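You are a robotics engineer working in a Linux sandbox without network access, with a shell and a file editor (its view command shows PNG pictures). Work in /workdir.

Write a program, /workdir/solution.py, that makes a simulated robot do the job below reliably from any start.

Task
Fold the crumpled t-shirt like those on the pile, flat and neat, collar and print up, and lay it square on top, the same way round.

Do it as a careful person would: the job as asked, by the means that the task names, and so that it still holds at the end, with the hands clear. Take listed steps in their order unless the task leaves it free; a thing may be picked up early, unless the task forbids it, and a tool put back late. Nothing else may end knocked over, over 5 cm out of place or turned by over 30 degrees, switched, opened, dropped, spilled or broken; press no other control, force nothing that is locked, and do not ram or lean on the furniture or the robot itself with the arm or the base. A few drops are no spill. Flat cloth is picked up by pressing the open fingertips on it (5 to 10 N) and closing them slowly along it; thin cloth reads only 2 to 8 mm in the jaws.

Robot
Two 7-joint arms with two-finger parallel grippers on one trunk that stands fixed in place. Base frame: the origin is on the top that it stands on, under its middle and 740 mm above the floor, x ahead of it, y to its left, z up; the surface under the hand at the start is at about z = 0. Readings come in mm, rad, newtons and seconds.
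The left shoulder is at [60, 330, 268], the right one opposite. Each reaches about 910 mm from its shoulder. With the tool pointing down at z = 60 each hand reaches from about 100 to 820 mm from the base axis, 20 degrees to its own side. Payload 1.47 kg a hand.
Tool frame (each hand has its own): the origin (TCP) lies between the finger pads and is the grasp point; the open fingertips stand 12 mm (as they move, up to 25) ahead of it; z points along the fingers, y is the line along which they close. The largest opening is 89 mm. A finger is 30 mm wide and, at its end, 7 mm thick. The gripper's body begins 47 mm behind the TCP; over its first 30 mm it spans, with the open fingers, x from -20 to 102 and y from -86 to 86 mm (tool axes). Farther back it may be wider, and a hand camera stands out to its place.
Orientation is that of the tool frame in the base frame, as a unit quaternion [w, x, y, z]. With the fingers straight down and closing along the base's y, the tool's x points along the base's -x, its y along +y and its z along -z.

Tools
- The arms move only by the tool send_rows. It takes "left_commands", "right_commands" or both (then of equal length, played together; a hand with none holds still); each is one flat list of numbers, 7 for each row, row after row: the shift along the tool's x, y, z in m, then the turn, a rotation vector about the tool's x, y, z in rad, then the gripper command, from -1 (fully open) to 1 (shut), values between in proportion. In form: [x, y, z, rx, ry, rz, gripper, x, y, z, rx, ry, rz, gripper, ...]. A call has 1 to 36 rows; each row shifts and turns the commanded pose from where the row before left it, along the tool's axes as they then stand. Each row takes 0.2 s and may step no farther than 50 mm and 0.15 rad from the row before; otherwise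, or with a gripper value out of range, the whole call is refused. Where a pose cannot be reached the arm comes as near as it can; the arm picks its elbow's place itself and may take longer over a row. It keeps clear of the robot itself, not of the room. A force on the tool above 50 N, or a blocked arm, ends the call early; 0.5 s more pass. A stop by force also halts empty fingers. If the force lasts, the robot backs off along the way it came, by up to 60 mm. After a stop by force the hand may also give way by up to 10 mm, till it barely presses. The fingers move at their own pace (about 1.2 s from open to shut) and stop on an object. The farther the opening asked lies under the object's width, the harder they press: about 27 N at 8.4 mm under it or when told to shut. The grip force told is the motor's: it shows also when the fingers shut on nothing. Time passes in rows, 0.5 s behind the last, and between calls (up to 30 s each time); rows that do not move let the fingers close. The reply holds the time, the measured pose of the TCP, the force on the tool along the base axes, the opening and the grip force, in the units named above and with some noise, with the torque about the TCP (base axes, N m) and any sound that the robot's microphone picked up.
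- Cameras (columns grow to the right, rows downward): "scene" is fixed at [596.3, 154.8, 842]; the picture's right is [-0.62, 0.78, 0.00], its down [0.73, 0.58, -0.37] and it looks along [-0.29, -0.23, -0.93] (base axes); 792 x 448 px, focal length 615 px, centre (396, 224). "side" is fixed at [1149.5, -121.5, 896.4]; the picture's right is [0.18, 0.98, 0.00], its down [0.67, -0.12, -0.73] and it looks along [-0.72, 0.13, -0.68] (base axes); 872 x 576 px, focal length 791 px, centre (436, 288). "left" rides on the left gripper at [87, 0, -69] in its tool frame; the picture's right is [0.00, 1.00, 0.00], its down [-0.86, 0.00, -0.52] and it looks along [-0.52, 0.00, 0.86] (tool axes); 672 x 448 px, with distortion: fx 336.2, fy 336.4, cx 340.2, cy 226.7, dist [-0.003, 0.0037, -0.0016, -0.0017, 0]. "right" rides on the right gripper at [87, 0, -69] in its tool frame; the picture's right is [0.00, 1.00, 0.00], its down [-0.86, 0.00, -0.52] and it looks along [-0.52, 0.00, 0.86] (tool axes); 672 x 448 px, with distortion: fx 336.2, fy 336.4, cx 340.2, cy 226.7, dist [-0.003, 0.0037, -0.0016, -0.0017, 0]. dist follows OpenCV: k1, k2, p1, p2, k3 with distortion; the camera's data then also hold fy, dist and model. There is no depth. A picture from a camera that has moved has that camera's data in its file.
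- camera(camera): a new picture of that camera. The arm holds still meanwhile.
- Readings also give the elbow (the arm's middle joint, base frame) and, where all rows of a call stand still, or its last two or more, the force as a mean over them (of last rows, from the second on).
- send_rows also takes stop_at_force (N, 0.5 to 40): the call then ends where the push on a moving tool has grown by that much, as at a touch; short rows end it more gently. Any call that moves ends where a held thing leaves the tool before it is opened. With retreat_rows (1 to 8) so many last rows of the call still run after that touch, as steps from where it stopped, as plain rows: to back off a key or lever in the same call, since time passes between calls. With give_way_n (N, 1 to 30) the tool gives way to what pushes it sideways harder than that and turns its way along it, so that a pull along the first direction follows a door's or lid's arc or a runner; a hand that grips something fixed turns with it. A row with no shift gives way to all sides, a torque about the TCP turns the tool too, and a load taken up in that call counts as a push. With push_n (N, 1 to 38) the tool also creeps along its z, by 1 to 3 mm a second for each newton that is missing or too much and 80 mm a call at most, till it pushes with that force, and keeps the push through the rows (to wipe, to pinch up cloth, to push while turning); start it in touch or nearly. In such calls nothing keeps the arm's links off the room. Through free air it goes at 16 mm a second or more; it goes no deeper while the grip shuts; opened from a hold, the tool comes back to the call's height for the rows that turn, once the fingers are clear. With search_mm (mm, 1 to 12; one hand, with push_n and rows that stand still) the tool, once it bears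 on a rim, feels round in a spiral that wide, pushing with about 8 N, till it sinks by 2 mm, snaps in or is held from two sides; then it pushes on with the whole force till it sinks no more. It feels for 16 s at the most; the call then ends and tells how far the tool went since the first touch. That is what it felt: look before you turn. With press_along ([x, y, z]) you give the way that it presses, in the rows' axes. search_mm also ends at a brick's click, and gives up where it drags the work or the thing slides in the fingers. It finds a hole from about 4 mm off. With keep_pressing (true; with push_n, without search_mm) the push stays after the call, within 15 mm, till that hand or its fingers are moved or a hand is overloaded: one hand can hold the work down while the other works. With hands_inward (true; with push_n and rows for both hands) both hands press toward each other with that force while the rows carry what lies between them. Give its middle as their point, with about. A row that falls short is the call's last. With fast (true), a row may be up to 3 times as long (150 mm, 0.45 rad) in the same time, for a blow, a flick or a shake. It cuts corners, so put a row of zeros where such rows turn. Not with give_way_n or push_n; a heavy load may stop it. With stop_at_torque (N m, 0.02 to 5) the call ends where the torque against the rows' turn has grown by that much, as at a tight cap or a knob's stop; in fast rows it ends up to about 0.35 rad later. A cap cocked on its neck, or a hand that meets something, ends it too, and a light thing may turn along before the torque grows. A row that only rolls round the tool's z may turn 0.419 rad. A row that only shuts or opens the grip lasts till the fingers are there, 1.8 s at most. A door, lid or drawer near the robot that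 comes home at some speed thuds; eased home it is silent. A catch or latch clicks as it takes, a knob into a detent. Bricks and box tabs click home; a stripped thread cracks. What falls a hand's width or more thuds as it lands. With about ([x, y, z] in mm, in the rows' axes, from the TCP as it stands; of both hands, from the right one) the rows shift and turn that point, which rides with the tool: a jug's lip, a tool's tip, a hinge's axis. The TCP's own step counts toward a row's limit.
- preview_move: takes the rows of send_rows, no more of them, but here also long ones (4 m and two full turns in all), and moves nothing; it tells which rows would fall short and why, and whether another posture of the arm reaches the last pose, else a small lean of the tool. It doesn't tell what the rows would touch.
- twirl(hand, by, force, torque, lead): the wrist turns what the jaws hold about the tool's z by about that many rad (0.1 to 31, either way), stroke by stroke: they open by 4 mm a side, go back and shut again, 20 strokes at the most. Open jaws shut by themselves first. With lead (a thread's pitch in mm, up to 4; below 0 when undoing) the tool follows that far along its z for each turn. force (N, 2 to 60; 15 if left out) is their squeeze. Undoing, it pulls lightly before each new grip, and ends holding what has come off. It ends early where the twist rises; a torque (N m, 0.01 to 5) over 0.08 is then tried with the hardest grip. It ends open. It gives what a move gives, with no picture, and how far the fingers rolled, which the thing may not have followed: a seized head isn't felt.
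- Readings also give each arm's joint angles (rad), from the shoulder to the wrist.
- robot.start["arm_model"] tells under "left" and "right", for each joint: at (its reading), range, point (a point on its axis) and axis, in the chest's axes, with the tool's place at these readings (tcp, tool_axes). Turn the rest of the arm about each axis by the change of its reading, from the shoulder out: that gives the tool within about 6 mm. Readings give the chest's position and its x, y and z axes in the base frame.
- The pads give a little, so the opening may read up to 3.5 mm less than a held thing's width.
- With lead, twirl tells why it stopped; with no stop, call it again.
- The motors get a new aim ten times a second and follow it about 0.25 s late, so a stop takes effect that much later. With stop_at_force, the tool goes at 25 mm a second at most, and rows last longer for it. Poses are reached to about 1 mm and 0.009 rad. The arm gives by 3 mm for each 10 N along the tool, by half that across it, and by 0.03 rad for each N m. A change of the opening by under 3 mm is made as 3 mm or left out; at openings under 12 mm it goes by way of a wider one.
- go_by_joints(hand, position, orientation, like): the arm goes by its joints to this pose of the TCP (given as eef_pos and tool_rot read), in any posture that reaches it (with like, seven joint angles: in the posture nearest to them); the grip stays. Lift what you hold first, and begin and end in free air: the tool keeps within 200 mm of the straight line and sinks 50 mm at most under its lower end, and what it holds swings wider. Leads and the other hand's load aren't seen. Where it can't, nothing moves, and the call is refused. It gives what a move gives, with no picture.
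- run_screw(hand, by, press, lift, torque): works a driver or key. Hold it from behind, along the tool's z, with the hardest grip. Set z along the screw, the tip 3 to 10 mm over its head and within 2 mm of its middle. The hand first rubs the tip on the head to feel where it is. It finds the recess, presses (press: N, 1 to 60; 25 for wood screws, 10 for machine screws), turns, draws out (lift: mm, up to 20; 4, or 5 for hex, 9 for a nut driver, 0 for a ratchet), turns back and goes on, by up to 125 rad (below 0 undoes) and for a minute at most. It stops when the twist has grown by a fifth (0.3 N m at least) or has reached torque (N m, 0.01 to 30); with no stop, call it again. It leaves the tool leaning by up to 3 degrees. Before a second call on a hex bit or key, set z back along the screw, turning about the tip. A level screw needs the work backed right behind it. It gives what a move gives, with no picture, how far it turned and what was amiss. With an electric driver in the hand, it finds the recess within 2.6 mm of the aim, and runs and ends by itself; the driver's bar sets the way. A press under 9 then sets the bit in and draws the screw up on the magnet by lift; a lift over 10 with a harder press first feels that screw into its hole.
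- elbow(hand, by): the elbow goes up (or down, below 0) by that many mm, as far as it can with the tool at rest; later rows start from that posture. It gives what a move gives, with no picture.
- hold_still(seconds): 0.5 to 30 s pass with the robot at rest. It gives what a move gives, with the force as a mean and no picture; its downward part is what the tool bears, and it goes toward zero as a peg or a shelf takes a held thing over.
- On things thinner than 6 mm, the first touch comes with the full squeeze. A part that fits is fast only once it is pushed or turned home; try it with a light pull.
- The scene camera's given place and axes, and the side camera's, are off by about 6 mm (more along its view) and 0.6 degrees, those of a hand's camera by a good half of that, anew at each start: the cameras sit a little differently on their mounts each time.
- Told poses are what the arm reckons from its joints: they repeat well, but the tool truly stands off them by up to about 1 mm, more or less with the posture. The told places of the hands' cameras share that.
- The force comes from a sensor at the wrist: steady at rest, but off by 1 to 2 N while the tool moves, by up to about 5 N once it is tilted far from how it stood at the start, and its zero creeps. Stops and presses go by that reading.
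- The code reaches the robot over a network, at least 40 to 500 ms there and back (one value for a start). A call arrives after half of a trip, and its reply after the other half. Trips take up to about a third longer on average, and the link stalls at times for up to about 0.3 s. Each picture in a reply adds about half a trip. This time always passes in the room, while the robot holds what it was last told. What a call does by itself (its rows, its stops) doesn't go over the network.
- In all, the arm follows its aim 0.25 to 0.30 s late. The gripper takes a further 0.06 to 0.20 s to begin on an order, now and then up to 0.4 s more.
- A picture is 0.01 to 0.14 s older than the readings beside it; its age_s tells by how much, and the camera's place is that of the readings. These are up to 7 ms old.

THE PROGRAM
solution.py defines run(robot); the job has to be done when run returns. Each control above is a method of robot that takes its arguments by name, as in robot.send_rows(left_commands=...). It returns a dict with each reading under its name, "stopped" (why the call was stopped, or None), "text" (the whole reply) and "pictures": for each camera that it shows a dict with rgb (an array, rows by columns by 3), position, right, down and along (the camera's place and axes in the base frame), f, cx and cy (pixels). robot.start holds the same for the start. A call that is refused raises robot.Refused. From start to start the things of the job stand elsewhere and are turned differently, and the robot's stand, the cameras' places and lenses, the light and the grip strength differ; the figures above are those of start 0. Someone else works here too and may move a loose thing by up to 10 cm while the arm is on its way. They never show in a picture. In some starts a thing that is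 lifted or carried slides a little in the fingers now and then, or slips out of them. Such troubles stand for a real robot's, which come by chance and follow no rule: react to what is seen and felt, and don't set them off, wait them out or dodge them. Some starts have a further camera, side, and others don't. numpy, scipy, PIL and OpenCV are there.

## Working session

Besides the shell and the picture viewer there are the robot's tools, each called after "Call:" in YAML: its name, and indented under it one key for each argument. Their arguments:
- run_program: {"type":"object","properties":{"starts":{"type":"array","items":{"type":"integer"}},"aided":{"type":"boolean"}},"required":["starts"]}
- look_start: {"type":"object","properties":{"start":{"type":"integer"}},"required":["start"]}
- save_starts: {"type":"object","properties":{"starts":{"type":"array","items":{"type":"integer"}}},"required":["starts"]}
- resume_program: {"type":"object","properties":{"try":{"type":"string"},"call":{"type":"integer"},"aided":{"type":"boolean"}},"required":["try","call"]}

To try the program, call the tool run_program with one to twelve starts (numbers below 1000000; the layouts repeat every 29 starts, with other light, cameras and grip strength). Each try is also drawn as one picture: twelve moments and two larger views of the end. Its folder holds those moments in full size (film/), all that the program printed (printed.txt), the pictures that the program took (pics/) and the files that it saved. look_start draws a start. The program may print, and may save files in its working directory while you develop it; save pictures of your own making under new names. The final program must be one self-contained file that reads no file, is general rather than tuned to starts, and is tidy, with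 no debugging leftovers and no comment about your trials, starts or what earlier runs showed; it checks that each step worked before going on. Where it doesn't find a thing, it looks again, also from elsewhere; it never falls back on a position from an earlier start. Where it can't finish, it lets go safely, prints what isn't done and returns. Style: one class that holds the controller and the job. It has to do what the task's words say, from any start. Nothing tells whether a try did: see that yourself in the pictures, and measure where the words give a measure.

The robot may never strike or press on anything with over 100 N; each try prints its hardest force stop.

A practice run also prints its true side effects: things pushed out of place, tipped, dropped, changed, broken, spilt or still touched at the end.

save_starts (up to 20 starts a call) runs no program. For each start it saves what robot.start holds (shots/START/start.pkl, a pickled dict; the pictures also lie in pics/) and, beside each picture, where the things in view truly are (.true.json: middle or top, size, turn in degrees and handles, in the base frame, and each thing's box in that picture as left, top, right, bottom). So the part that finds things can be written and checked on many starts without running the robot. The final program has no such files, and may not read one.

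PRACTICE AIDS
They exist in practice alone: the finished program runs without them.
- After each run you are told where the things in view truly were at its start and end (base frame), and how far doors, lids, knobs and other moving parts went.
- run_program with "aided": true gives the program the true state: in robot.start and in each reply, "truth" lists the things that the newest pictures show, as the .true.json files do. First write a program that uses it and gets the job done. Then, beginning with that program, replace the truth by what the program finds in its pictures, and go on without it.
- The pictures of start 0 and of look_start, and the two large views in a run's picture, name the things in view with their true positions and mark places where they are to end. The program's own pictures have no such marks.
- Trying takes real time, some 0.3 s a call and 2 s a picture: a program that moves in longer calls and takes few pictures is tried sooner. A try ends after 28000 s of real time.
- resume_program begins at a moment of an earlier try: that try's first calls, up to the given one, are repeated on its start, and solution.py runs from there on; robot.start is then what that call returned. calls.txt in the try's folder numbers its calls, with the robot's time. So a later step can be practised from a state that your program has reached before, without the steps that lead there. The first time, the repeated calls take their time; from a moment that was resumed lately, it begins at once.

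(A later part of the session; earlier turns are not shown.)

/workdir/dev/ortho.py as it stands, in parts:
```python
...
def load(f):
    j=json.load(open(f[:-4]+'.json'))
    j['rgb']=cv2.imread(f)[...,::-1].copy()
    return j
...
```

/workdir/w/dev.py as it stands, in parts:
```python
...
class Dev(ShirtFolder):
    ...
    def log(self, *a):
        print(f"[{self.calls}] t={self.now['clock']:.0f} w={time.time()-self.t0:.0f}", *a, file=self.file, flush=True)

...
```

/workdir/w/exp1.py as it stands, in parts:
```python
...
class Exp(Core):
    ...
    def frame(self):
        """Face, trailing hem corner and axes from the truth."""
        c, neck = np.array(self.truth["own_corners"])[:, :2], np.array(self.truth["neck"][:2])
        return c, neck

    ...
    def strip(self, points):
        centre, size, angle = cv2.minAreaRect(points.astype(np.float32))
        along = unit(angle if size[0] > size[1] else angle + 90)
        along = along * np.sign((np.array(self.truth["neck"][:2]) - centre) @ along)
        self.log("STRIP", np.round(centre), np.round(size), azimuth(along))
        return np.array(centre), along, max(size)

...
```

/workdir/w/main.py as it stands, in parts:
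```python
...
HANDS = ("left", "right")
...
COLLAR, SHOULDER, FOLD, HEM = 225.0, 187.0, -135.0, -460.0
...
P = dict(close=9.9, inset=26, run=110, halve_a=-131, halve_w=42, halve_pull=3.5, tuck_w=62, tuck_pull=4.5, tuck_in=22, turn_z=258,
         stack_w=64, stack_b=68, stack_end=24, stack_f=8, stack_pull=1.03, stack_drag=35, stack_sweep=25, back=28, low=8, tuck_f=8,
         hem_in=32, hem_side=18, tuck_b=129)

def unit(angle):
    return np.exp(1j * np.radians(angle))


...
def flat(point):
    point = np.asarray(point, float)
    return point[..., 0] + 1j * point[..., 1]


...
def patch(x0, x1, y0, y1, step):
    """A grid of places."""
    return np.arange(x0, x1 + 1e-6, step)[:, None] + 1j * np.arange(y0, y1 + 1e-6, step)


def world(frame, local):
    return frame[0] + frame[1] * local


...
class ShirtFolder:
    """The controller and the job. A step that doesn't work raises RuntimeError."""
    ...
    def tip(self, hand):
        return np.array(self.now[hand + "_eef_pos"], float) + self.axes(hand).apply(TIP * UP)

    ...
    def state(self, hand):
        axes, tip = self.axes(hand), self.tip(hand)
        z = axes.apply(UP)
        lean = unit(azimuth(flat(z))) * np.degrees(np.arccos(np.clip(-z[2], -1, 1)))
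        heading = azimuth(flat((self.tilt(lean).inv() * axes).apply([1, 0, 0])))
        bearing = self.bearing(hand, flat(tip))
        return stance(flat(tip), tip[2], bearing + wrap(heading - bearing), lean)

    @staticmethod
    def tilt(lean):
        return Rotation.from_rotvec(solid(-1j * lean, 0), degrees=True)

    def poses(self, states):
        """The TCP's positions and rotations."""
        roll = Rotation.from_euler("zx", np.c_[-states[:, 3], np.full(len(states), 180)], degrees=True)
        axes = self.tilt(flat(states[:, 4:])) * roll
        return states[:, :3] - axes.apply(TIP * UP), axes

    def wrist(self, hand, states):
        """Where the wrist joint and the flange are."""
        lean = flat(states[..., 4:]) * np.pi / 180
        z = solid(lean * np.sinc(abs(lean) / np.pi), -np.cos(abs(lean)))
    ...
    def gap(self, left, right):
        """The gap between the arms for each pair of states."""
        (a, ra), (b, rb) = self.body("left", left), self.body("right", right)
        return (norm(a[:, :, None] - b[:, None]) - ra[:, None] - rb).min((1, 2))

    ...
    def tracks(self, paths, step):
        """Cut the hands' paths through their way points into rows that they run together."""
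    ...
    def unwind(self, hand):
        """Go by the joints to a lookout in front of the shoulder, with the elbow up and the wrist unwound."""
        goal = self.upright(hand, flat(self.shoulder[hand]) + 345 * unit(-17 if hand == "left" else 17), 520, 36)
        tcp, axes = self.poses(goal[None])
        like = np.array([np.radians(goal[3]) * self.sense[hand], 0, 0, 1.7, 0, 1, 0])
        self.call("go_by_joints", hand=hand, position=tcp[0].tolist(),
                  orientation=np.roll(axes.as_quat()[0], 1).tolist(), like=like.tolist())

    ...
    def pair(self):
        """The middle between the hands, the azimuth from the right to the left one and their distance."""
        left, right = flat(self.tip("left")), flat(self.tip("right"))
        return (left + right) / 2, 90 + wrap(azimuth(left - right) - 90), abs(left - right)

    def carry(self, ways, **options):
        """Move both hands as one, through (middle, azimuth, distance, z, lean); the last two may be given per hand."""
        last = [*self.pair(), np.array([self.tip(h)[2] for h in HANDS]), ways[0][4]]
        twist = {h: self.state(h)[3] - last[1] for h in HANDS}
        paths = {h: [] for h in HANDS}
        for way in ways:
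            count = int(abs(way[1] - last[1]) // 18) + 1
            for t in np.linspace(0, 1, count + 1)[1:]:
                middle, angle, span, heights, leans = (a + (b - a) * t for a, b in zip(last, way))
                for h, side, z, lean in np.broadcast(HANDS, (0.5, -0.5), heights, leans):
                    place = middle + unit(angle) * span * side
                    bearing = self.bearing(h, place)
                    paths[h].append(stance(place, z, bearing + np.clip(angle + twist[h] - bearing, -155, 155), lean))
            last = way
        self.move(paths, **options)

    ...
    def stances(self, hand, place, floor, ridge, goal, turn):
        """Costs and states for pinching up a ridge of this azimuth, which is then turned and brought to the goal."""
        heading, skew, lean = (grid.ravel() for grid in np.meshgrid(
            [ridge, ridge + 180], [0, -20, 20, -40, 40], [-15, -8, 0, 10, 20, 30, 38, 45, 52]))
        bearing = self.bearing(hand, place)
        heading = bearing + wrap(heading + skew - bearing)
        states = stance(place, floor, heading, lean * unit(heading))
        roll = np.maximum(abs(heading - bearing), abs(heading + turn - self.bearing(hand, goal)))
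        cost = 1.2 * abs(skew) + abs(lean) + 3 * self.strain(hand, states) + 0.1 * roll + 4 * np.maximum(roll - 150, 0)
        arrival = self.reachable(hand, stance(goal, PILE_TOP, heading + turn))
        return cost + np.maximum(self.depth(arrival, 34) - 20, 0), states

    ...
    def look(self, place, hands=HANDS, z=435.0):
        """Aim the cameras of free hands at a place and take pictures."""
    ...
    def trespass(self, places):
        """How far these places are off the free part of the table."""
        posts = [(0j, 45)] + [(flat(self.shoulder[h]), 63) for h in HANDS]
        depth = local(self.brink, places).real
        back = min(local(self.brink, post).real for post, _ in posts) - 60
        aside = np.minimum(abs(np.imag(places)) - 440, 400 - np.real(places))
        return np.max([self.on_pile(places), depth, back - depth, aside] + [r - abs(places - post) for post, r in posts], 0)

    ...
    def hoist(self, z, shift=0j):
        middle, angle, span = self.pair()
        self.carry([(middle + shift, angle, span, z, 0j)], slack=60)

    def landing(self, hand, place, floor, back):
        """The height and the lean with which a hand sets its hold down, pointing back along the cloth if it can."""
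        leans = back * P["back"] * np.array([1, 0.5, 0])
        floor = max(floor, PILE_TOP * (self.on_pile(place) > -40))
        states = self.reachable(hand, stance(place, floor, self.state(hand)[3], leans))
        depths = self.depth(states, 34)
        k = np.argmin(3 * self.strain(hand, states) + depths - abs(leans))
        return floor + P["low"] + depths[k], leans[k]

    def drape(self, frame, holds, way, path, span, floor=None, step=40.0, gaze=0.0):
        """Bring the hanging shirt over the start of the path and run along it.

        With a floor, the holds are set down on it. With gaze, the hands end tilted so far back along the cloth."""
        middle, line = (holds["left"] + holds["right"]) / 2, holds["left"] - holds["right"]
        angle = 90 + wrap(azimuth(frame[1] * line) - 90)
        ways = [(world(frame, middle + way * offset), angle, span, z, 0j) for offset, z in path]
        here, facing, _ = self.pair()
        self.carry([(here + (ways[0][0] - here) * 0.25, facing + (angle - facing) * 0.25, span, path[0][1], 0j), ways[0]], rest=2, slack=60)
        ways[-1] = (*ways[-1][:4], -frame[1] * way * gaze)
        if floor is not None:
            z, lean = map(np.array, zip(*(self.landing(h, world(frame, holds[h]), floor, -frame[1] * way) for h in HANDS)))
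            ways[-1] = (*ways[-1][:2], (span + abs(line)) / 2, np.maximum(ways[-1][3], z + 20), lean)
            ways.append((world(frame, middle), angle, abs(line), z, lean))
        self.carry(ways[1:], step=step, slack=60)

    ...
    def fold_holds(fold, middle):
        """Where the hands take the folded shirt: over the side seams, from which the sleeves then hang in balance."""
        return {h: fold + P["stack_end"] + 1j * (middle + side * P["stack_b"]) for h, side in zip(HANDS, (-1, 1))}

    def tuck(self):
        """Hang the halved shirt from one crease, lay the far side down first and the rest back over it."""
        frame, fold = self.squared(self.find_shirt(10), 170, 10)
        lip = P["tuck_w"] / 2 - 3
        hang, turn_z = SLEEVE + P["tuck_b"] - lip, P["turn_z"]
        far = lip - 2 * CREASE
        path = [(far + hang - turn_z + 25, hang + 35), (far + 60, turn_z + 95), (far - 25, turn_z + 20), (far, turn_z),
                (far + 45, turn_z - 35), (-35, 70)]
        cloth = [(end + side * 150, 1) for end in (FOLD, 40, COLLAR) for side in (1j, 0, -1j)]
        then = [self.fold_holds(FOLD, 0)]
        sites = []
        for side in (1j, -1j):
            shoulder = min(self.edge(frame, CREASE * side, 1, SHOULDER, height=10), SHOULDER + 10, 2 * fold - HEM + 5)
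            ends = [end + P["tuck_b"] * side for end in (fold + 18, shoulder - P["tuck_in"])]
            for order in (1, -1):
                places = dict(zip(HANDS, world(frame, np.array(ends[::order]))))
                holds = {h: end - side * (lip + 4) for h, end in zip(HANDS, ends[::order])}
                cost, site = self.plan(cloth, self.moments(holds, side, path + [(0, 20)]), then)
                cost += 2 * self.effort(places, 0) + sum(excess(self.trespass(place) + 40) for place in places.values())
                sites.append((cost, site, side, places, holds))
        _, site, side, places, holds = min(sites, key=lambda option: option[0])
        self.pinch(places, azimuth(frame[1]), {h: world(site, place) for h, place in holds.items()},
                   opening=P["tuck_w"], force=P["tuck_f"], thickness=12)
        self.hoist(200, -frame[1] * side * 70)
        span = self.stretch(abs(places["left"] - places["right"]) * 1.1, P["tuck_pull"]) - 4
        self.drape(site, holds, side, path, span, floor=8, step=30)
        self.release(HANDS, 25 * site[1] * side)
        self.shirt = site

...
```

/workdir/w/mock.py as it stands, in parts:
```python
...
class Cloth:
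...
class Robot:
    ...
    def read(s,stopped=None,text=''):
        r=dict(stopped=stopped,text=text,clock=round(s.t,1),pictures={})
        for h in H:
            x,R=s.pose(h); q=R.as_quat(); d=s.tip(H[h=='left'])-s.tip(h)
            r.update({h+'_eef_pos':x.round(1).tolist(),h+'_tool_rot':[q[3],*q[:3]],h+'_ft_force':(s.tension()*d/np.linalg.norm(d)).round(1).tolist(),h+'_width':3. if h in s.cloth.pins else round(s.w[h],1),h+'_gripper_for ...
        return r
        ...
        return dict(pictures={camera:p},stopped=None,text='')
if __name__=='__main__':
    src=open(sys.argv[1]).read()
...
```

```bash
cd /workdir/w; sed -n 120,200p mock.py; cat > kin_test.py <<'P'
"""kinematics only: lay_out .. stack on all layouts"""
import sys,os,numpy as np
src=open('mock.py').read(); exec(src[:src.index("if __name__")] if "if __name__" in src else src)
Cloth.step=lambda *a:None
Robot.render=lambda s,c:{}
exec(open('main.py').read())
for kv in os.environ.get('PV','').split(): k,v=kv.split('='); P[k]=float(v)
class K(ShirtFolder):
    stage='';
    def holds(s,h): return s.grip[h]==0
    def view(s,*a): pass
    def find_pile(s,*a): return True
    def find_shirt(s,z): s.look(world(s.shirt,20)); return s.shirt
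    def prints(s,near,*a): return [(near,s.last[1])]
    def plan(s,*a):
        c,s.last=super().plan(*a); s.costs.setdefault(s.stage,[]).append(round(c)); return c,s.last
    def squared(s,f,*a): return f,-143.
    def border(s,f,st,w,g,*a,**k): return g,1,0
    def edge(s,f,st,w,g,*a,**k): return g if g!=COLLAR else 210
    def stretch(s,limit,pull):
        span={'lay_out':440,'halve':475}.get(s.stage,limit/1.04); m,a,_=s.pair(); s.carry([(m,a,span,s.tip('left')[2],0j)],slack=80); return span
    def move(s,paths,*a,**k):
        t=s.tracks(paths,47.0); g=s.gap(*np.broadcast_arrays(*(t.get(h,s.state(h)[None]) for h in HANDS))).min()
        s.gaps[s.stage]=min(s.gaps.get(s.stage,999),round(g)); n=len(s.robot.short)
        try: super().move(paths,*a,**k)
        finally:
            if len(s.robot.short)>n: s.shorts.append((s.stage,s.robot.short[n][:40].strip(),[np.round(s.state(h)).astype(int).tolist() for h in HANDS]))
    def release(s,hands,*a,**k):
        if s.stage=='stack': s.landed=[np.round(s.state(h)).astype(int).tolist() for h in HANDS]
        super().release(hands,*a,**k)
for n in map(int,sys.argv[1:]):
    r=Robot(n); x=K(r); L=r.L; x.gaps={}; x.shorts=[]; x.costs={}; x.landed=None
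    d=unit(L['yaw']+90); x.pile=(complex(*L['pile'])-41*d,d); v=complex(*r.v); x.brink=(v*L['edge'],v)
    pl=patch(300,440,-100,100,10.0); x.middle=pl.flat[np.argmin(x.trespass(pl)+0.3*abs(pl-400))]
    for h in HANDS: x.unwind(h)
    x.grip=dict.fromkeys(HANDS,0); err=''
    try:
        for st in ('lay_out','halve','tuck','stack'): x.stage=st; getattr(x,st)()
    except RuntimeError as e: err=f'FAILED {st} {e}'
    print(n,'gaps',list(x.gaps.values()),'cost',[min(c) for c in x.costs.values()],x.landed,err,x.shorts[:3],flush=True)
P
time (seq 0 28 | OMP_NUM_THREADS=1 OPENBLAS_NUM_THREADS=1 xargs -P 2 -n 5 python3 kin_test.py 2>&1 | sort -n | cut -c1-420)
```

```text
            if s.tension()-T0>(stop_at_force or 50): stopped='force'
            if text or stopped: break
        if dry: s.q=q0; return dict(text=text or 'every row is in reach',stopped=None)
        s.advance({h:s.tip(h) for h in H},12); s.n+=1
        return s.read(stopped,text)
    def preview_move(s,**kw): return s.send_rows(dry=True,**kw)
    def go_by_joints(s,hand,position,orientation,like=None):
        w,x,y,z=orientation; q,e=s.arm[hand].ik(np.array(position),Rot.from_quat([x,y,z,w]),like if like is not None else s.q[hand],iters=150)
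        if e>0.02: raise Refused('cannot reach')
        old={h:s.tip(h) for h in H}; s.q[hand]=q; s.advance(old,75); s.n+=1; return s.read()
    def hold_still(s,seconds): s.advance({h:s.tip(h) for h in H},int(seconds*25)); s.n+=1; return s.read()
    def render(s,c):
        if c not in s.st['pictures']: raise Refused('no camera')
        p=dict(s.st['pictures'][c]); p.pop('dist',None)
        if c in H:
            x,R=s.pose(c); p.update(position=x+R.apply([87,0,-69]),right=R.apply([0,1,0]),down=R.apply([-.857,0,-.515]),along=R.apply([-.515,0,.857]))
        M=np.array([p['right'],p['down'],p['along']]); o=np.array(p['position']); h,w=p['rgb'].shape[:2]
        U,V=np.meshgrid(np.arange(w),np.arange(h)); D=np.dstack([(U-p['cx'])/p['f'],(V-p['cy'])/p.get('fy',p['f']),np.ones((h,w))])@M
        hit=lambda z:(o+D*((z-o[2])/np.minimum(D[...,2:],-1e-3)))[...,:2]
        im=np.full((h,w,3),(120,117,120),np.uint8); g=hit(0); im[(g@s.v<s.L['edge'])&(g@s.v>s.L['edge']-850)&(np.abs(g@s.u)<1200)]=(215,212,205)
        for z in (2,20,40):
            g=hit(z)-s.pc; a,b=g@s.pu,g@s.pv; im[(np.abs(a)<137)&(np.abs(b-3)<175)]=(55,80,125) if z==40 else (35,50,80)
        im[(np.abs(a)<80)&(np.abs(b-8)<18)]=(225,225,225); im[(np.abs(a)<92)&(np.abs(b-41)<6)]=(220,130,70)
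        cl=s.cloth; Y=(cl.x-o)@M.T; px=np.c_[Y[:,0]/Y[:,2]*p['f']+p['cx'],Y[:,1]/Y[:,2]*p.get('fy',p['f'])+p['cy']]
        X=cl.x[cl.T]; n=np.cross(X[:,1]-X[:,0],X[:,2]-X[:,0]); front=(n*(o-X[:,0])).sum(1)>0; uv=cl.uv[cl.T].mean(1)
        for i in np.argsort(X[:,:,2].mean(1)-np.abs(uv[:,0])*0.01+uv[:,1]*0.01):
            if Y[cl.T[i],2].min()<30: continue
            col=(55,80,125)
            cv2.fillConvexPoly(im,(px[cl.T[i]]*8).astype(np.int32),col,cv2.LINE_AA,3)
        for v0,v1,col in ((478,512,(225,225,225)),(454,466,(220,130,70))):
            for u0 in range(-85,85,17):
                Q=np.array([cl.at(*q) for q in ((u0,v0),(u0+17,v0),(u0+17,v1),(u0,v1))]); Z=(Q-o)@M.T
                if Z[:,2].min()>30 and np.cross(Q[1]-Q[0],Q[3]-Q[0])@(o-Q[0])>0:
                    cv2.fillConvexPoly(im,(np.c_[Z[:,0]/Z[:,2]*p['f']+p['cx'],Z[:,1]/Z[:,2]*p.get('fy',p['f'])+p['cy']]*8).astype(np.int32),col,cv2.LINE_AA,3)
        if c in H:
            for sg in (-1,1):
                k=s.w[c]/89; cv2.fillConvexPoly(im,np.array([(340+sg*145*k,284),(340+sg*(145*k+35),284),(340+sg*(200*k+120),448),(340+sg*190*k,448),(340+sg*130*k,345)],np.int32),(35,33,30))
        p['rgb']=im; return p
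    def camera(s,camera):
        p=s.render(camera); s.n+=1; cv2.imwrite(f'pics/{s.n:03d}_{camera}.png',p['rgb'][...,::-1]); s.t+=0.2
        return dict(pictures={camera:p},stopped=None,text='')
if __name__=='__main__':
    src=open(sys.argv[1]).read()
    for n in sys.argv[2:]:
        d=f'/workdir/w/mock/{n}'; os.system(f'rm -rf {d}; mkdir -p {d}/pics'); os.chdir(d)
        r=Robot(int(n)); g={'__name__':'solution'}; exec(compile(src,sys.argv[1],'exec'),g); g['run'](r)
        d=r.cloth.x[:,:2]-r.pc; a,b=d@r.pu,d@r.pv
        print('==',n,'t=%.0f'%r.t,'u %.0f..%.0f v %.0f..%.0f'%(a.min(),a.max(),b.min(),b.max()),'short',r.short[:3],flush=True)
0 gaps [231, 235, 107, 17] cost [8, 0, 137] [[645, 493, 64, 92, -16, 2], [649, 357, 78, -34, 32, 53]]  [('stack', 'right hand out of reach row 1 0.05 [0.7', [[675, 494, 147, 92, -7, 5], [677, 356, 162, -34, 35, 56]])]
1 gaps [95, 162, 41, -23] cost [237, 47, 156] None FAILED stack the arms would meet []
2 gaps [257, 249, 52, 10] cost [11, 1, 137] [[882, 312, 72, 56, 36, 14], [802, 196, 76, 16, 49, 35]]  [('stack', 'right hand out of reach row 1 0.03 [0.57', [[907, 295, 162, 56, 45, 14], [827, 179, 166, 16, 54, 38]])]
3 gaps [252, 247, 96, -23] cost [12, 1, 137] None FAILED stack the arms would meet []
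4 gaps [261, 246, 43, 22] cost [29, 3, 138] [[761, 310, 64, -8, 5, 18], [671, 207, 70, -88, 15, 32]]  []
5 gaps [266, 241, 43, 7] cost [27, 4, 138] [[756, 178, 62, 42, 11, 14], [655, 87, 69, 182, -6, 30]]  []
6 gaps [188, 217, 44, -27] cost [53, 5, 138] None FAILED stack the arms would meet []
7 gaps [138, 197, 20, 36] cost [105, 16, 144] [[730, 304, 65, 36, 0, 19], [636, 206, 69, -86, 2, 40]]  []
8 gaps [270, 241, 43, 2] cost [20, 2, 137] [[774, 186, 65, 30, 15, 18], [658, 116, 70, 191, -3, 32]]  []
9 gaps [267, 249, 97, -23] cost [12, 0, 137] None FAILED stack the arms would meet []
10 gaps [189, 220, 94, 35] cost [73, 11, 142] [[745, 303, 62, 30, 1, 12], [679, 184, 75, -88, 9, 41]]  []
11 gaps [206, 205, 3, -23] cost [19, 2, 138] None FAILED stack the arms would meet []
12 gaps [174, 177, -17, -23] cost [54, 5, 140] None FAILED stack the arms would meet []
13 gaps [231, 246, 93, 7] cost [8, 0, 137] [[579, 506, 67, 76, -27, 7], [546, 374, 79, -52, 17, 48]]  []
14 gaps [267, 249, 100, 4] cost [13, 0, 137] [[821, 250, 63, 42, 21, 17], [720, 159, 78, 182, 16, 46]]  []
15 gaps [246, 244, 16, 24] cost [17, 1, 137] [[824, 290, 64, 40, 21, 19], [721, 203, 84, -92, 26, 39]]  []
16 gaps [240, 231, 42, -23] cost [13, 1, 137] None FAILED stack the arms would meet []
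17 gaps [213, 209, 95, 18] cost [8, 1, 138] [[640, 411, 66, 134, -20, -1], [650, 275, 77, -38, 18, 45]]  []
18 gaps [270, 222, 42, -41] cost [20, 4, 140] None FAILED stack the arms would meet []
19 gaps [254, 214, 47, -23] cost [126, 58, 155] None FAILED stack the arms would meet []
20 gaps [248, 176, 43, -23] cost [323, 113, 191] None FAILED stack the arms would meet []
21 gaps [258, 207, -9, 22] cost [27, 4, 139] [[772, 162, 62, 54, 13, 8], [692, 51, 65, -94, -1, 29]]  []
22 gaps [209, 225, 7, 40] cost [40, 3, 138] [[814, 336, 63, 49, 17, 17], [731, 229, 91, -90, 44, 36]]  []
23 gaps [231, 238, 107, 19] cost [7, 0, 137] [[644, 451, 65, 77, -19, 8], [613, 319, 78, -51, 21, 43]]  []
24 gaps [258, 234, 3, 28] cost [22, 2, 138] [[782, 159, 62, 45, 16, 11], [686, 63, 65, -94, -2, 31]]  []
25 gaps [219, 208, 94, 21] cost [8, 1, 138] [[655, 366, 65, 121, -18, 5], [634, 232, 73, -54, 7, 38]]  []
26 gaps [219, 217, 103, 21] cost [7, 1, 138] [[562, 403, 69, 122, -28, 4], [544, 268, 69, -53, -5, 32]]  []
27 gaps [231, 243, 103, 0] cost [12, 1, 137] [[882, 378, 85, -76, 35, 16], [785, 227, 110, -96, 49, 38]]  [('stack', 'right hand out of reach row 13 0.04 [ 0.', [[882, 378, 85, -76, 35, 16], [785, 227, 110, -96, 49, 38]]), ('stack', 'right hand out of reach row 1 0.03 [ 0.6', [[909, 365, 175, -76, 45, 16], [811, 214, 200, -96, 54, 41]])]
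28 gaps [267, 249, 42, 0] cost [14, 1, 137] [[791, 241, 63, 40, 15, 17], [687, 154, 73, 180, 6, 40]]  []
real	0m29.453s
user	0m53.110s
sys	0m3.821s
```

```bash
cd /workdir/w; python3 - <<'P'
s=open('main.py').read()
def rep(a,b,n=1):
    global s
    assert s.count(a)==n,(a,s.count(a))
    s=s.replace(a,b)
rep('''    def carry(self, ways, **options):''','''    @staticmethod
    def splay(angle, span):
        """The leans of both hands that keep their bodies apart when their holds are close."""
        return unit(angle) * np.clip((210 - span) / 3, 0, 25) * np.array([-P["splay_l"], 1])

    def carry(self, ways, **options):''')
rep('np.broadcast(HANDS, (0.5, -0.5), heights, leans)','np.broadcast(HANDS, (0.5, -0.5), heights, leans + self.splay(angle, span))')
rep('''    def landing(self, hand, place, floor, back):''','''    def landing(self, hand, place, floor, back, splay):''')
rep('self.state(hand)[3], leans))','self.state(hand)[3], leans + splay))')
rep('''            z, lean = map(np.array, zip(*(self.landing(h, world(frame, holds[h]), floor, -frame[1] * way) for h in HANDS)))
''','''            z, lean = map(np.array, zip(*(self.landing(h, world(frame, holds[h]), floor, -frame[1] * way, splay)
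                                          for h, splay in zip(HANDS, self.splay(angle, span)))))
''')
rep('then = [self.fold_holds(FOLD, 0)]','then = [{"left": FOLD - 110j, "right": FOLD + 110j}]')
rep('tuck_b=129)','tuck_b=129, splay_l=0.4, skew=2.0)')
rep('cost = 1.2 * abs(skew)','cost = P["skew"] * abs(skew)')
open('main.py','w').write(s)
s=open('kin_test.py').read()
s=s.replace("    def release(s","    def hoist(s,*a):\n        s.took=[np.round(s.state(h)).astype(int).tolist()[3:] for h in HANDS],round(s.pair()[1]); super().hoist(*a)\n    def release(s").replace("x.landed,err","x.took,x.landed,err")
open('kin_test.py','w').write(s)
P
time (seq 0 28 | OMP_NUM_THREADS=1 OPENBLAS_NUM_THREADS=1 xargs -P 2 -n 5 python3 kin_test.py 2>&1 | sort -n | sed 's/, /,/g' | cut -c1-330)
```

```text
0 gaps [231,235,52,58] cost [8,0,0] ([[20,-8,-3],[-140,0,0]],20) [[645,493,64,92,-14,-7],[650,357,80,-46,26,57]]  [('stack','right hand out of reach row 1 0.05 [0.62',[[674,494,146,92,-4,-4],[677,356,164,-46,31,61]])]
1 gaps [95,162,41,-19] cost [237,47,21] ([[140,0,0],[140,-23,19]],140) None FAILED stack the arms would meet []
2 gaps [257,249,53,25] cost [11,1,0] ([[26,-13,-7],[6,9,0]],26) [[882,311,72,56,33,6],[801,195,73,36,44,42]]  [('stack','right hand out of reach row 18 0.02 [ 0.',[[882,311,72,56,33,6],[801,195,73,36,44,42]]),('stack','right hand out of reach row 1 0.03 [ 0.4',[[907,294,162,56,43,6],[826,178,163,36,49,45]])]
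3 gaps [252,247,45,-23] cost [12,1,0] ([[-26,0,0],[154,-47,23]],154) None FAILED stack the arms would meet []
4 gaps [261,246,43,-23] cost [29,3,1] ([[-22,-2,1],[158,-48,19]],158) None FAILED stack the arms would meet []
5 gaps [266,241,43,38] cost [27,4,2] ([[24,-7,-3],[164,-10,3]],24) [[756,178,59,42,8,7],[655,87,70,182,0,37]]  []
6 gaps [188,217,44,-25] cost [53,5,1] ([[-4,-8,1],[156,-47,21]],156) None FAILED stack the arms would meet []
7 gaps [138,197,20,21] cost [105,16,7] ([[132,0,0],[132,-20,22]],132) [[730,304,62,36,-2,11],[636,206,74,46,1,41]]  []
8 gaps [270,241,43,31] cost [20,2,1] ([[26,0,0],[186,0,0]],26) [[774,186,62,31,13,12],[658,116,72,191,7,37]]  []
9 gaps [267,249,45,17] cost [12,0,0] ([[118,4,-7],[158,-19,7]],158) [[906,333,68,15,42,7],[802,195,81,58,44,42]]  [('stack','right hand out of reach row 14 0.03 [ 0.',[[906,333,68,15,42,7],[802,195,81,58,44,42]]),('stack','right hand out of reach row 2 0.03 [ 0.4',[[931,317,158,15,53,7],[827,179,171,58,49,45]])]
10 gaps [189,220,104,40] cost [73,11,5] ([[124,0,0],[-36,0,0]],144) [[745,303,58,30,1,4],[679,184,69,-88,10,37]]  []
11 gaps [206,205,3,34] cost [19,2,1] ([[130,0,0],[130,-19,23]],130) [[827,405,79,43,19,15],[728,290,86,43,43,44]]  [('stack','right hand out of reach row 19 0.02 [ 1.',[[550,639,404,49,8,2],[456,500,400,49,40,70]]),('stack','right hand out of reach row 15 0.02 [ 0.',[[827,405,79,43,19,15],[728,290,86,43,43,44]])]
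12 gaps [174,177,-17,11] cost [54,5,4] ([[134,0,0],[134,-21,22]],134) [[726,468,62,56,-3,12],[654,352,71,58,37,48]]  []
13 gaps [231,246,93,-5] cost [8,0,0] ([[24,-14,-6],[24,9,4]],24) [[579,506,69,76,-28,-2],[546,374,71,76,20,44]]  []
14 gaps [267,249,47,21] cost [13,0,0] ([[28,-13,-7],[28,9,5]],28) [[821,250,64,42,20,9],[720,159,76,42,16,50]]  []
15 gaps [246,244,16,10] cost [17,1,0] ([[124,0,0],[124,-17,25]],124) [[824,290,63,40,19,13],[721,203,72,40,26,40]]  []
16 gaps [240,231,23,14] cost [13,1,0] ([[128,0,0],[128,-18,24]],128) [[884,293,71,44,35,10],[786,198,70,44,46,38]]  []
17 gaps [213,209,6,41] cost [8,1,1] ([[60,0,0],[-120,0,0]],60) [[640,411,66,94,-18,-11],[650,275,89,-86,18,45]]  []
18 gaps [270,222,42,-34] cost [20,4,3] ([[-20,0,0],[160,0,0]],160) None FAILED stack the arms would meet []
19 gaps [254,214,47,-23] cost [126,58,18] ([[-38,8,-6],[142,-41,32]],142) None FAILED stack the arms would meet []
20 gaps [248,176,43,-23] cost [323,113,54] ([[-42,7,-7],[138,-39,35]],138) None FAILED stack the arms would meet []
21 gaps [258,207,-9,22] cost [27,4,2] ([[50,0,0],[-130,0,0]],50) [[772,162,62,54,10,-1],[692,52,68,-94,-4,39]]  []
22 gaps [209,225,7,39] cost [40,3,1] ([[128,0,0],[128,-18,24]],128) [[815,336,63,49,16,10],[731,229,71,52,42,42]]  []
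23 gaps [231,238,47,44] cost [7,0,0] ([[58,0,0],[-122,0,0]],58) [[644,452,64,77,-18,-1],[613,319,83,-79,21,42]]  []
24 gaps [258,234,3,37] cost [22,2,1] ([[52,0,0],[-108,0,0]],52) [[782,159,62,45,14,3],[686,63,67,-94,-2,37]]  []
25 gaps [219,208,-6,25] cost [8,1,1] ([[48,0,0],[-132,0,0]],48) [[655,366,65,81,-17,-5],[634,232,71,-83,5,41]]  []
26 gaps [219,217,12,36] cost [7,1,1] ([[50,0,0],[-130,0,0]],50) [[562,403,69,82,-29,-6],[543,268,78,-75,-12,43]]  []
27 gaps [231,243,49,38] cost [12,1,0] ([[138,0,0],[-22,-7,3]],158) [[883,378,82,24,33,7],[783,232,120,-94,44,46]]  [('stack','right hand out of reach row 13 0.04 [0.6',[[883,378,82,24,33,7],[783,232,120,-94,44,46]]),('stack','right hand out of reach row 1 0.04 [0.51',[[910,365,172,24,43,8],[809,218,210,-94,48,50]])]
28 gaps [267,249,73,12] cost [14,1,0] ([[40,0,0],[40,23,19]],40) [[790,241,61,40,13,10],[687,153,75,40,6,41]]  []
real	0m33.955s
user	1m1.725s
sys	0m3.985s
```

```bash
cd /workdir; grep -h -B1 "would meet the other arm" runs/01[0-7]*/log.txt | grep send | sed 's/F=\[[^]]*\]//g' | awk '{$1="";$2="";$3="";print}' | sort -u | cut -c1-260 | head -20; echo; grep -h "GAP" runs/01[5-7]*/log.txt | awk '{print $NF}' | sort -n | tr '\n' ' '; cat > /tmp/g.py <<'P'
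import pickle,re,glob,json,numpy as np
exec(open('/workdir/w/main.py').read())
class R0: start=pickle.load(open('/workdir/shots/0/start.pkl','rb'))
x=ShirtFolder(R0)
rows=[]
for f in glob.glob('/workdir/runs/01[0-7]*/log.txt'):
    L=open(f).read().split('\n')
    for i,l in enumerate(L[:-1]):
        m=re.findall(r'\|\w (\[[^\]]*\]) w',l)
        if len(m)==2 and len(json.loads(m[0]))==6:
            a,b=(np.array([json.loads(k)],float) for k in m); g=x.gap(a,b)[0]; blocked='other arm' in L[i+1]
            if g<45 or blocked: rows.append((round(g),blocked,f.split('/')[3],l.split()[0],m))
seen=set()
for r in sorted(rows):
    k=(r[2],r[0],r[1])
    if k not in seen: print(*r); seen.add(k)
P
python3 /tmp/g.py | head -50
```

```text
   send stopped in row 1 (left hand): the arm was blocked (arm near the other |l [470, -24, 127, -21, 17, -7] w=4.5 q=[-1.8, -0.2, 2.5, 2.2, -0.0, 0.5, 0.4] |r [504, 24, 225, -11, 0, 0] w=5.9 q=[0.3, 0.4, 0.5, 1.6, -0.2, 1.3, 1.0]
   send |l [143, -93, 162, -86, 0, 1] w=3.9 q=[0.1, -0.2, 1.2, 2.2, 0.3, 1.0, -0.3] |r [459, -131, 180, 26, 0, 0] w=3.9 q=[-1.1, -0.6, 1.4, 2.1, 0.6, 1.2, -0.5]
   send |l [144, -91, 165, -86, 0, 0] w=3.9 q=[0.1, -0.2, 1.2, 2.2, 0.3, 1.0, -0.3] |r [439, -134, 225, 29, 0, 0] w=3.9 q=[-1.0, -0.6, 1.2, 2.1, 0.6, 1.3, -0.5]
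   send |l [185, -57, 84, 47, 8, 25] w=3.6 q=[0.9, 0.3, 0.5, 2.0, -0.4, 1.3, 2.4] |r [508, -174, 71, 96, 8, 26] w=2.8 q=[-0.6, 0.2, 0.8, 2.4, 0.7, 0.5, -2.1]
   send |l [338, -130, 295, -97, 17, -15] w=42.0 q=[0.5, -0.1, 0.6, 2.0, -0.1, 0.8, -0.6] |r [424, -177, 109, 27, 0, 0] w=4.0 q=[0.3, -0.1, 0.0, 2.5, 0.0, 0.8, -0.1]
   send |l [339, -134, 288, -98, 17, -15] w=42.0 q=[0.5, -0.1, 0.6, 2.0, -0.1, 0.8, -0.6] |r [424, -177, 109, 27, 0, 0] w=4.0 q=[0.3, -0.1, 0.0, 2.5, 0.0, 0.8, -0.1]
   send |l [339, -134, 288, -98, 17, -15] w=88.8 q=[0.5, -0.1, 0.6, 2.0, -0.1, 0.8, -0.6] |r [424, -177, 109, 27, 0, 0] w=4.0 q=[0.3, -0.1, 0.0, 2.5, 0.0, 0.8, -0.1]
   send |l [339, -134, 289, -98, 17, -15] w=88.8 q=[0.5, -0.1, 0.6, 2.0, -0.1, 0.8, -0.6] |r [424, -177, 109, 27, 0, 0] w=4.0 q=[0.3, -0.1, 0.0, 2.5, 0.0, 0.8, -0.1]
   send |l [341, 190, 110, -71, 0, 0] w=4.0 q=[0.5, -0.4, -0.1, 2.7, -0.0, 0.8, -0.7] |r [379, 84, 265, 11, 25, 5] w=41.6 q=[-0.6, -0.8, 1.3, 2.1, 0.6, 1.0, 0.3]
   send |l [341, 190, 110, -71, 0, 0] w=4.0 q=[0.5, -0.4, -0.1, 2.7, -0.0, 0.8, -0.7] |r [379, 84, 265, 11, 25, 6] w=41.6 q=[-0.6, -0.8, 1.3, 2.1, 0.6, 1.0, 0.3]
   send |l [341, 190, 110, -71, 0, 0] w=4.0 q=[0.5, -0.4, -0.1, 2.7, -0.0, 0.8, -0.7] |r [380, 76, 281, 15, 24, 7] w=41.6 q=[-0.5, -0.7, 1.2, 2.1, 0.6, 1.0, 0.3]
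   send |l [463, -23, 157, -22, 16, -4] w=4.5 q=[-1.7, -0.1, 2.5, 2.2, -0.1, 0.6, 0.4] |r [505, 27, 236, -11, 0, -1] w=88.8 q=[0.3, 0.4, 0.5, 1.5, -0.2, 1.3, 1.0]
   send |l [469, -25, 126, -21, 17, -7] w=4.5 q=[-1.8, -0.2, 2.5, 2.2, -0.0, 0.5, 0.4] |r [506, 30, 215, -13, 0, 0] w=5.9 q=[0.3, 0.4, 0.5, 1.6, -0.2, 1.2, 1.0]
   send |l [470, -24, 126, -21, 17, -7] w=4.5 q=[-1.8, -0.2, 2.5, 2.2, -0.0, 0.5, 0.4] |r [504, 24, 225, -11, 0, 0] w=5.9 q=[0.3, 0.4, 0.5, 1.6, -0.2, 1.3, 1.0]
   send |l [470, -27, 116, -21, 18, -7] w=4.5 q=[-1.8, -0.2, 2.5, 2.2, -0.0, 0.4, 0.4] |r [516, 51, 170, -17, 0, 0] w=5.9 q=[0.3, 0.5, 0.4, 1.5, -0.2, 1.2, 1.1]
   send |l [471, -27, 113, -21, 19, -7] w=4.5 q=[-1.8, -0.2, 2.5, 2.3, -0.0, 0.4, 0.4] |r [516, 52, 159, -17, -1, 0] w=5.9 q=[0.3, 0.5, 0.4, 1.5, -0.2, 1.2, 1.1]
   send |l [510, -72, 123, 15, 1, -1] w=3.6 q=[0.4, 0.5, 0.5, 1.6, -0.3, 1.0, 1.2] |r [513, -161, 124, 54, 0, 1] w=3.2 q=[0.9, 0.2, -0.5, 2.1, 0.1, 0.9, -0.7]
   send |l [511, -72, 124, 15, 1, -1] w=3.6 q=[0.4, 0.5, 0.5, 1.6, -0.3, 1.0, 1.2] |r [512, -161, 125, 54, 0, 1] w=60.1 q=[0.9, 0.2, -0.5, 2.1, 0.1, 0.9, -0.7]
   send |l [511, -73, 124, 15, 1, -1] w=3.6 q=[0.4, 0.5, 0.5, 1.6, -0.3, 1.0, 1.2] |r [512, -161, 125, 54, 0, 1] w=60.1 q=[0.9, 0.1, -0.5, 2.1, 0.1, 0.9, -0.7]
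   send |l [511, -73, 134, 15, 1, -2] w=3.6 q=[0.4, 0.5, 0.5, 1.6, -0.3, 1.0, 1.2] |r [511, -161, 135, 53, 0, 1] w=88.9 q=[0.9, 0.1, -0.5, 2.1, 0.1, 0.9, -0.7]

-82 -59 -58 -57 -50 -47 -35 -35 -34 -34 -34 -33 -33 -24 -24 -23 -23 -23 -21 -18 -15 -10 -5 -5 -4 -2 1 2 3 4 6 6 12 12 12 16 16 17 18 19 19 20 -42 False 015_start5 [74] ['[339, -134, 288, -98, 17, -15]', '[424, -177, 109, 27, 0, 0]']
-42 True 015_start5 [67] ['[339, -134, 288, -98, 17, -15]', '[424, -177, 109, 27, 0, 0]']
-41 True 015_start5 [66] ['[338, -130, 295, -97, 17, -15]', '[424, -177, 109, 27, 0, 0]']
-25 False 015_start8 [49] ['[511, -73, 124, 15, 1, -1]', '[512, -161, 125, 54, 0, 1]']
-25 True 015_start8 [46] ['[511, -73, 124, 15, 1, -1]', '[512, -161, 125, 54, 0, 1]']
-24 False 015_start8 [44] ['[511, -72, 123, 15, 1, -1]', '[512, -161, 124, 54, 0, 1]']
-24 True 015_start8 [43] ['[510, -72, 123, 15, 1, -1]', '[513, -161, 124, 54, 0, 1]']
-23 True 015_start8 [51] ['[511, -77, 141, 16, 2, -3]', '[509, -162, 147, 53, -1, 1]']
-21 False 015_start8 [56] ['[510, -79, 198, 15, 2, 0]', '[504, -171, 201, 49, 1, 0]']
-18 False 015_start8 [52] ['[512, -79, 154, 15, 2, 0]', '[504, -169, 173, 49, 0, 0]']
-9 True 015_start10 [32] ['[471, -27, 113, -21, 19, -7]', '[516, 52, 159, -17, -1, 0]']
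-8 False 015_start13 [33] ['[497, -124, 116, -161, -16, -9]', '[399, -202, 91, 21, -6, 0]']
-8 True 015_start10 [33] ['[470, -27, 116, -21, 18, -7]', '[516, 51, 170, -17, 0, 0]']
-7 True 015_start6 [73] ['[341, 190, 110, -71, 0, 0]', '[379, 84, 265, 11, 25, 5]']
-6 False 015_start13 [37] ['[502, -124, 210, -161, -15, -10]', '[395, -202, 194, 21, -9, -1]']
-6 True 015_start6 [74] ['[341, 190, 110, -71, 0, 0]', '[379, 84, 265, 11, 25, 6]']
-4 False 015_start13 [107] ['[210, 618, 454, -10, 0, 0]', '[169, 413, 452, -10, 6, 42]']
-4 True 015_start10 [34] ['[469, -25, 126, -21, 17, -7]', '[506, 30, 215, -13, 0, 0]']
-2 False 015_start10 [39] ['[469, -26, 129, -22, 17, -6]', '[504, 26, 224, -11, 0, 0]']
-2 False 015_start6 [79] ['[339, 192, 127, -71, 0, 0]', '[382, 82, 269, 11, 25, 7]']
-1 False 015_start6 [78] ['[342, 190, 110, -71, 0, 0]', '[381, 79, 262, 11, 25, 6]']
1 True 015_start10 [35] ['[470, -24, 126, -21, 17, -7]', '[504, 24, 225, -11, 0, 0]']
5 False 017_start14 [92] ['[447, 35, 213, 52, -1, 0]', '[351, -95, 218, 52, 0, 1]']
5 True 017_start6 [109] ['[497, 189, 41, -94, 7, -27]', '[151, 104, 45, -40, 7, -27]']
8 False 017_start3 [89] ['[333, 81, 216, 84, 0, 0]', '[424, -60, 216, 123, -1, 0]']
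8 True 015_start6 [72] ['[341, 190, 110, -71, 0, 0]', '[380, 76, 281, 15, 24, 7]']
9 False 015_start10 [30] ['[470, -26, 29, -21, 48, -19]', '[516, 51, 111, -17, 0, 0]']
9 False 017_start6 [112] ['[496, 188, 40, -94, 7, -27]', '[151, 100, 41, -41, 7, -27]']
10 False 015_start21 [42] ['[496, -60, 24, -153, -27, -13]', '[506, -166, 111, 36, 0, 0]']
14 False 015_start2 [56] ['[499, 212, 20, -94, 8, -26]', '[175, 107, 20, -50, 9, -26]']
14 False 015_start21 [43] ['[498, -63, 17, -154, -26, -14]', '[506, -166, 111, 36, 0, 0]']
15 False 015_start2 [55] ['[499, 212, 19, -94, 8, -26]', '[176, 107, 20, -50, 9, -26]']
16 False 017_start0 [83] ['[196, -118, 118, -38, 17, 22]', '[420, -292, 117, 142, 17, 22]']
18 False 015_start10 [31] ['[471, -26, 15, -21, 49, -19]', '[516, 51, 111, -17, 0, 0]']
21 False 017_start2 [88] ['[353, 159, 9, 59, 0, 0]', '[256, 8, 10, 59, 0, 0]']
24 False 017_start2 [87] ['[350, 161, 32, 59, 0, 0]', '[255, 5, 32, 59, 0, 0]']
25 False 017_start0 [90] ['[361, 63, 9, 51, 1, 0]', '[243, -79, 8, 51, 0, 0]']
25 False 017_start2 [89] ['[445, 103, 214, 59, -1, 0]', '[348, -52, 216, 59, 0, 0]']
26 False 017_start3 [88] ['[241, 19, 6, 84, 0, 0]', '[334, -120, 5, 124, -5, 9]']
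27 False 017_start12 [59] ['[460, 334, 120, 1, 0, 0]', '[174, 236, 17, 1, 0, 0]']
28 False 017_start0 [91] ['[446, -4, 216, 51, -1, 0]', '[329, -149, 218, 51, 0, 0]']
28 False 017_start12 [60] ['[460, 334, 120, 1, 0, 0]', '[174, 238, 4, 1, 0, 0]']
29 False 017_start0 [89] ['[359, 65, 30, 51, 0, 0]', '[241, -81, 33, 51, 0, 0]']
30 False 017_start0 [97] ['[332, 512, 156, 92, 23, -2]', '[342, 327, 155, 92, 28, 1]']
31 False 017_start0 [94] ['[362, 513, 67, 92, 23, -2]', '[372, 328, 66, 92, 28, 1]']
32 False 015_start8 [81] ['[415, -107, 8, 6, -8, -1]', '[329, -232, 111, 20, 0, 0]']
32 False 017_start3 [87] ['[239, 20, 32, 84, 0, 0]', '[335, -126, 35, 123, -5, 8]']
32 False 017_start6 [107] ['[503, 163, 20, -94, 7, -27]', '[157, 77, 20, -41, 7, -27]']
33 False 012_start6 [40] ['[607, 423, 161, 16, 0, 0]', '[346, 375, 24, 23, 28, 12]']
33 False 015_start23 [12] ['[147, 52, 158, -73, 0, 0]', '[251, -99, 4, 132, 0, 0]']
```

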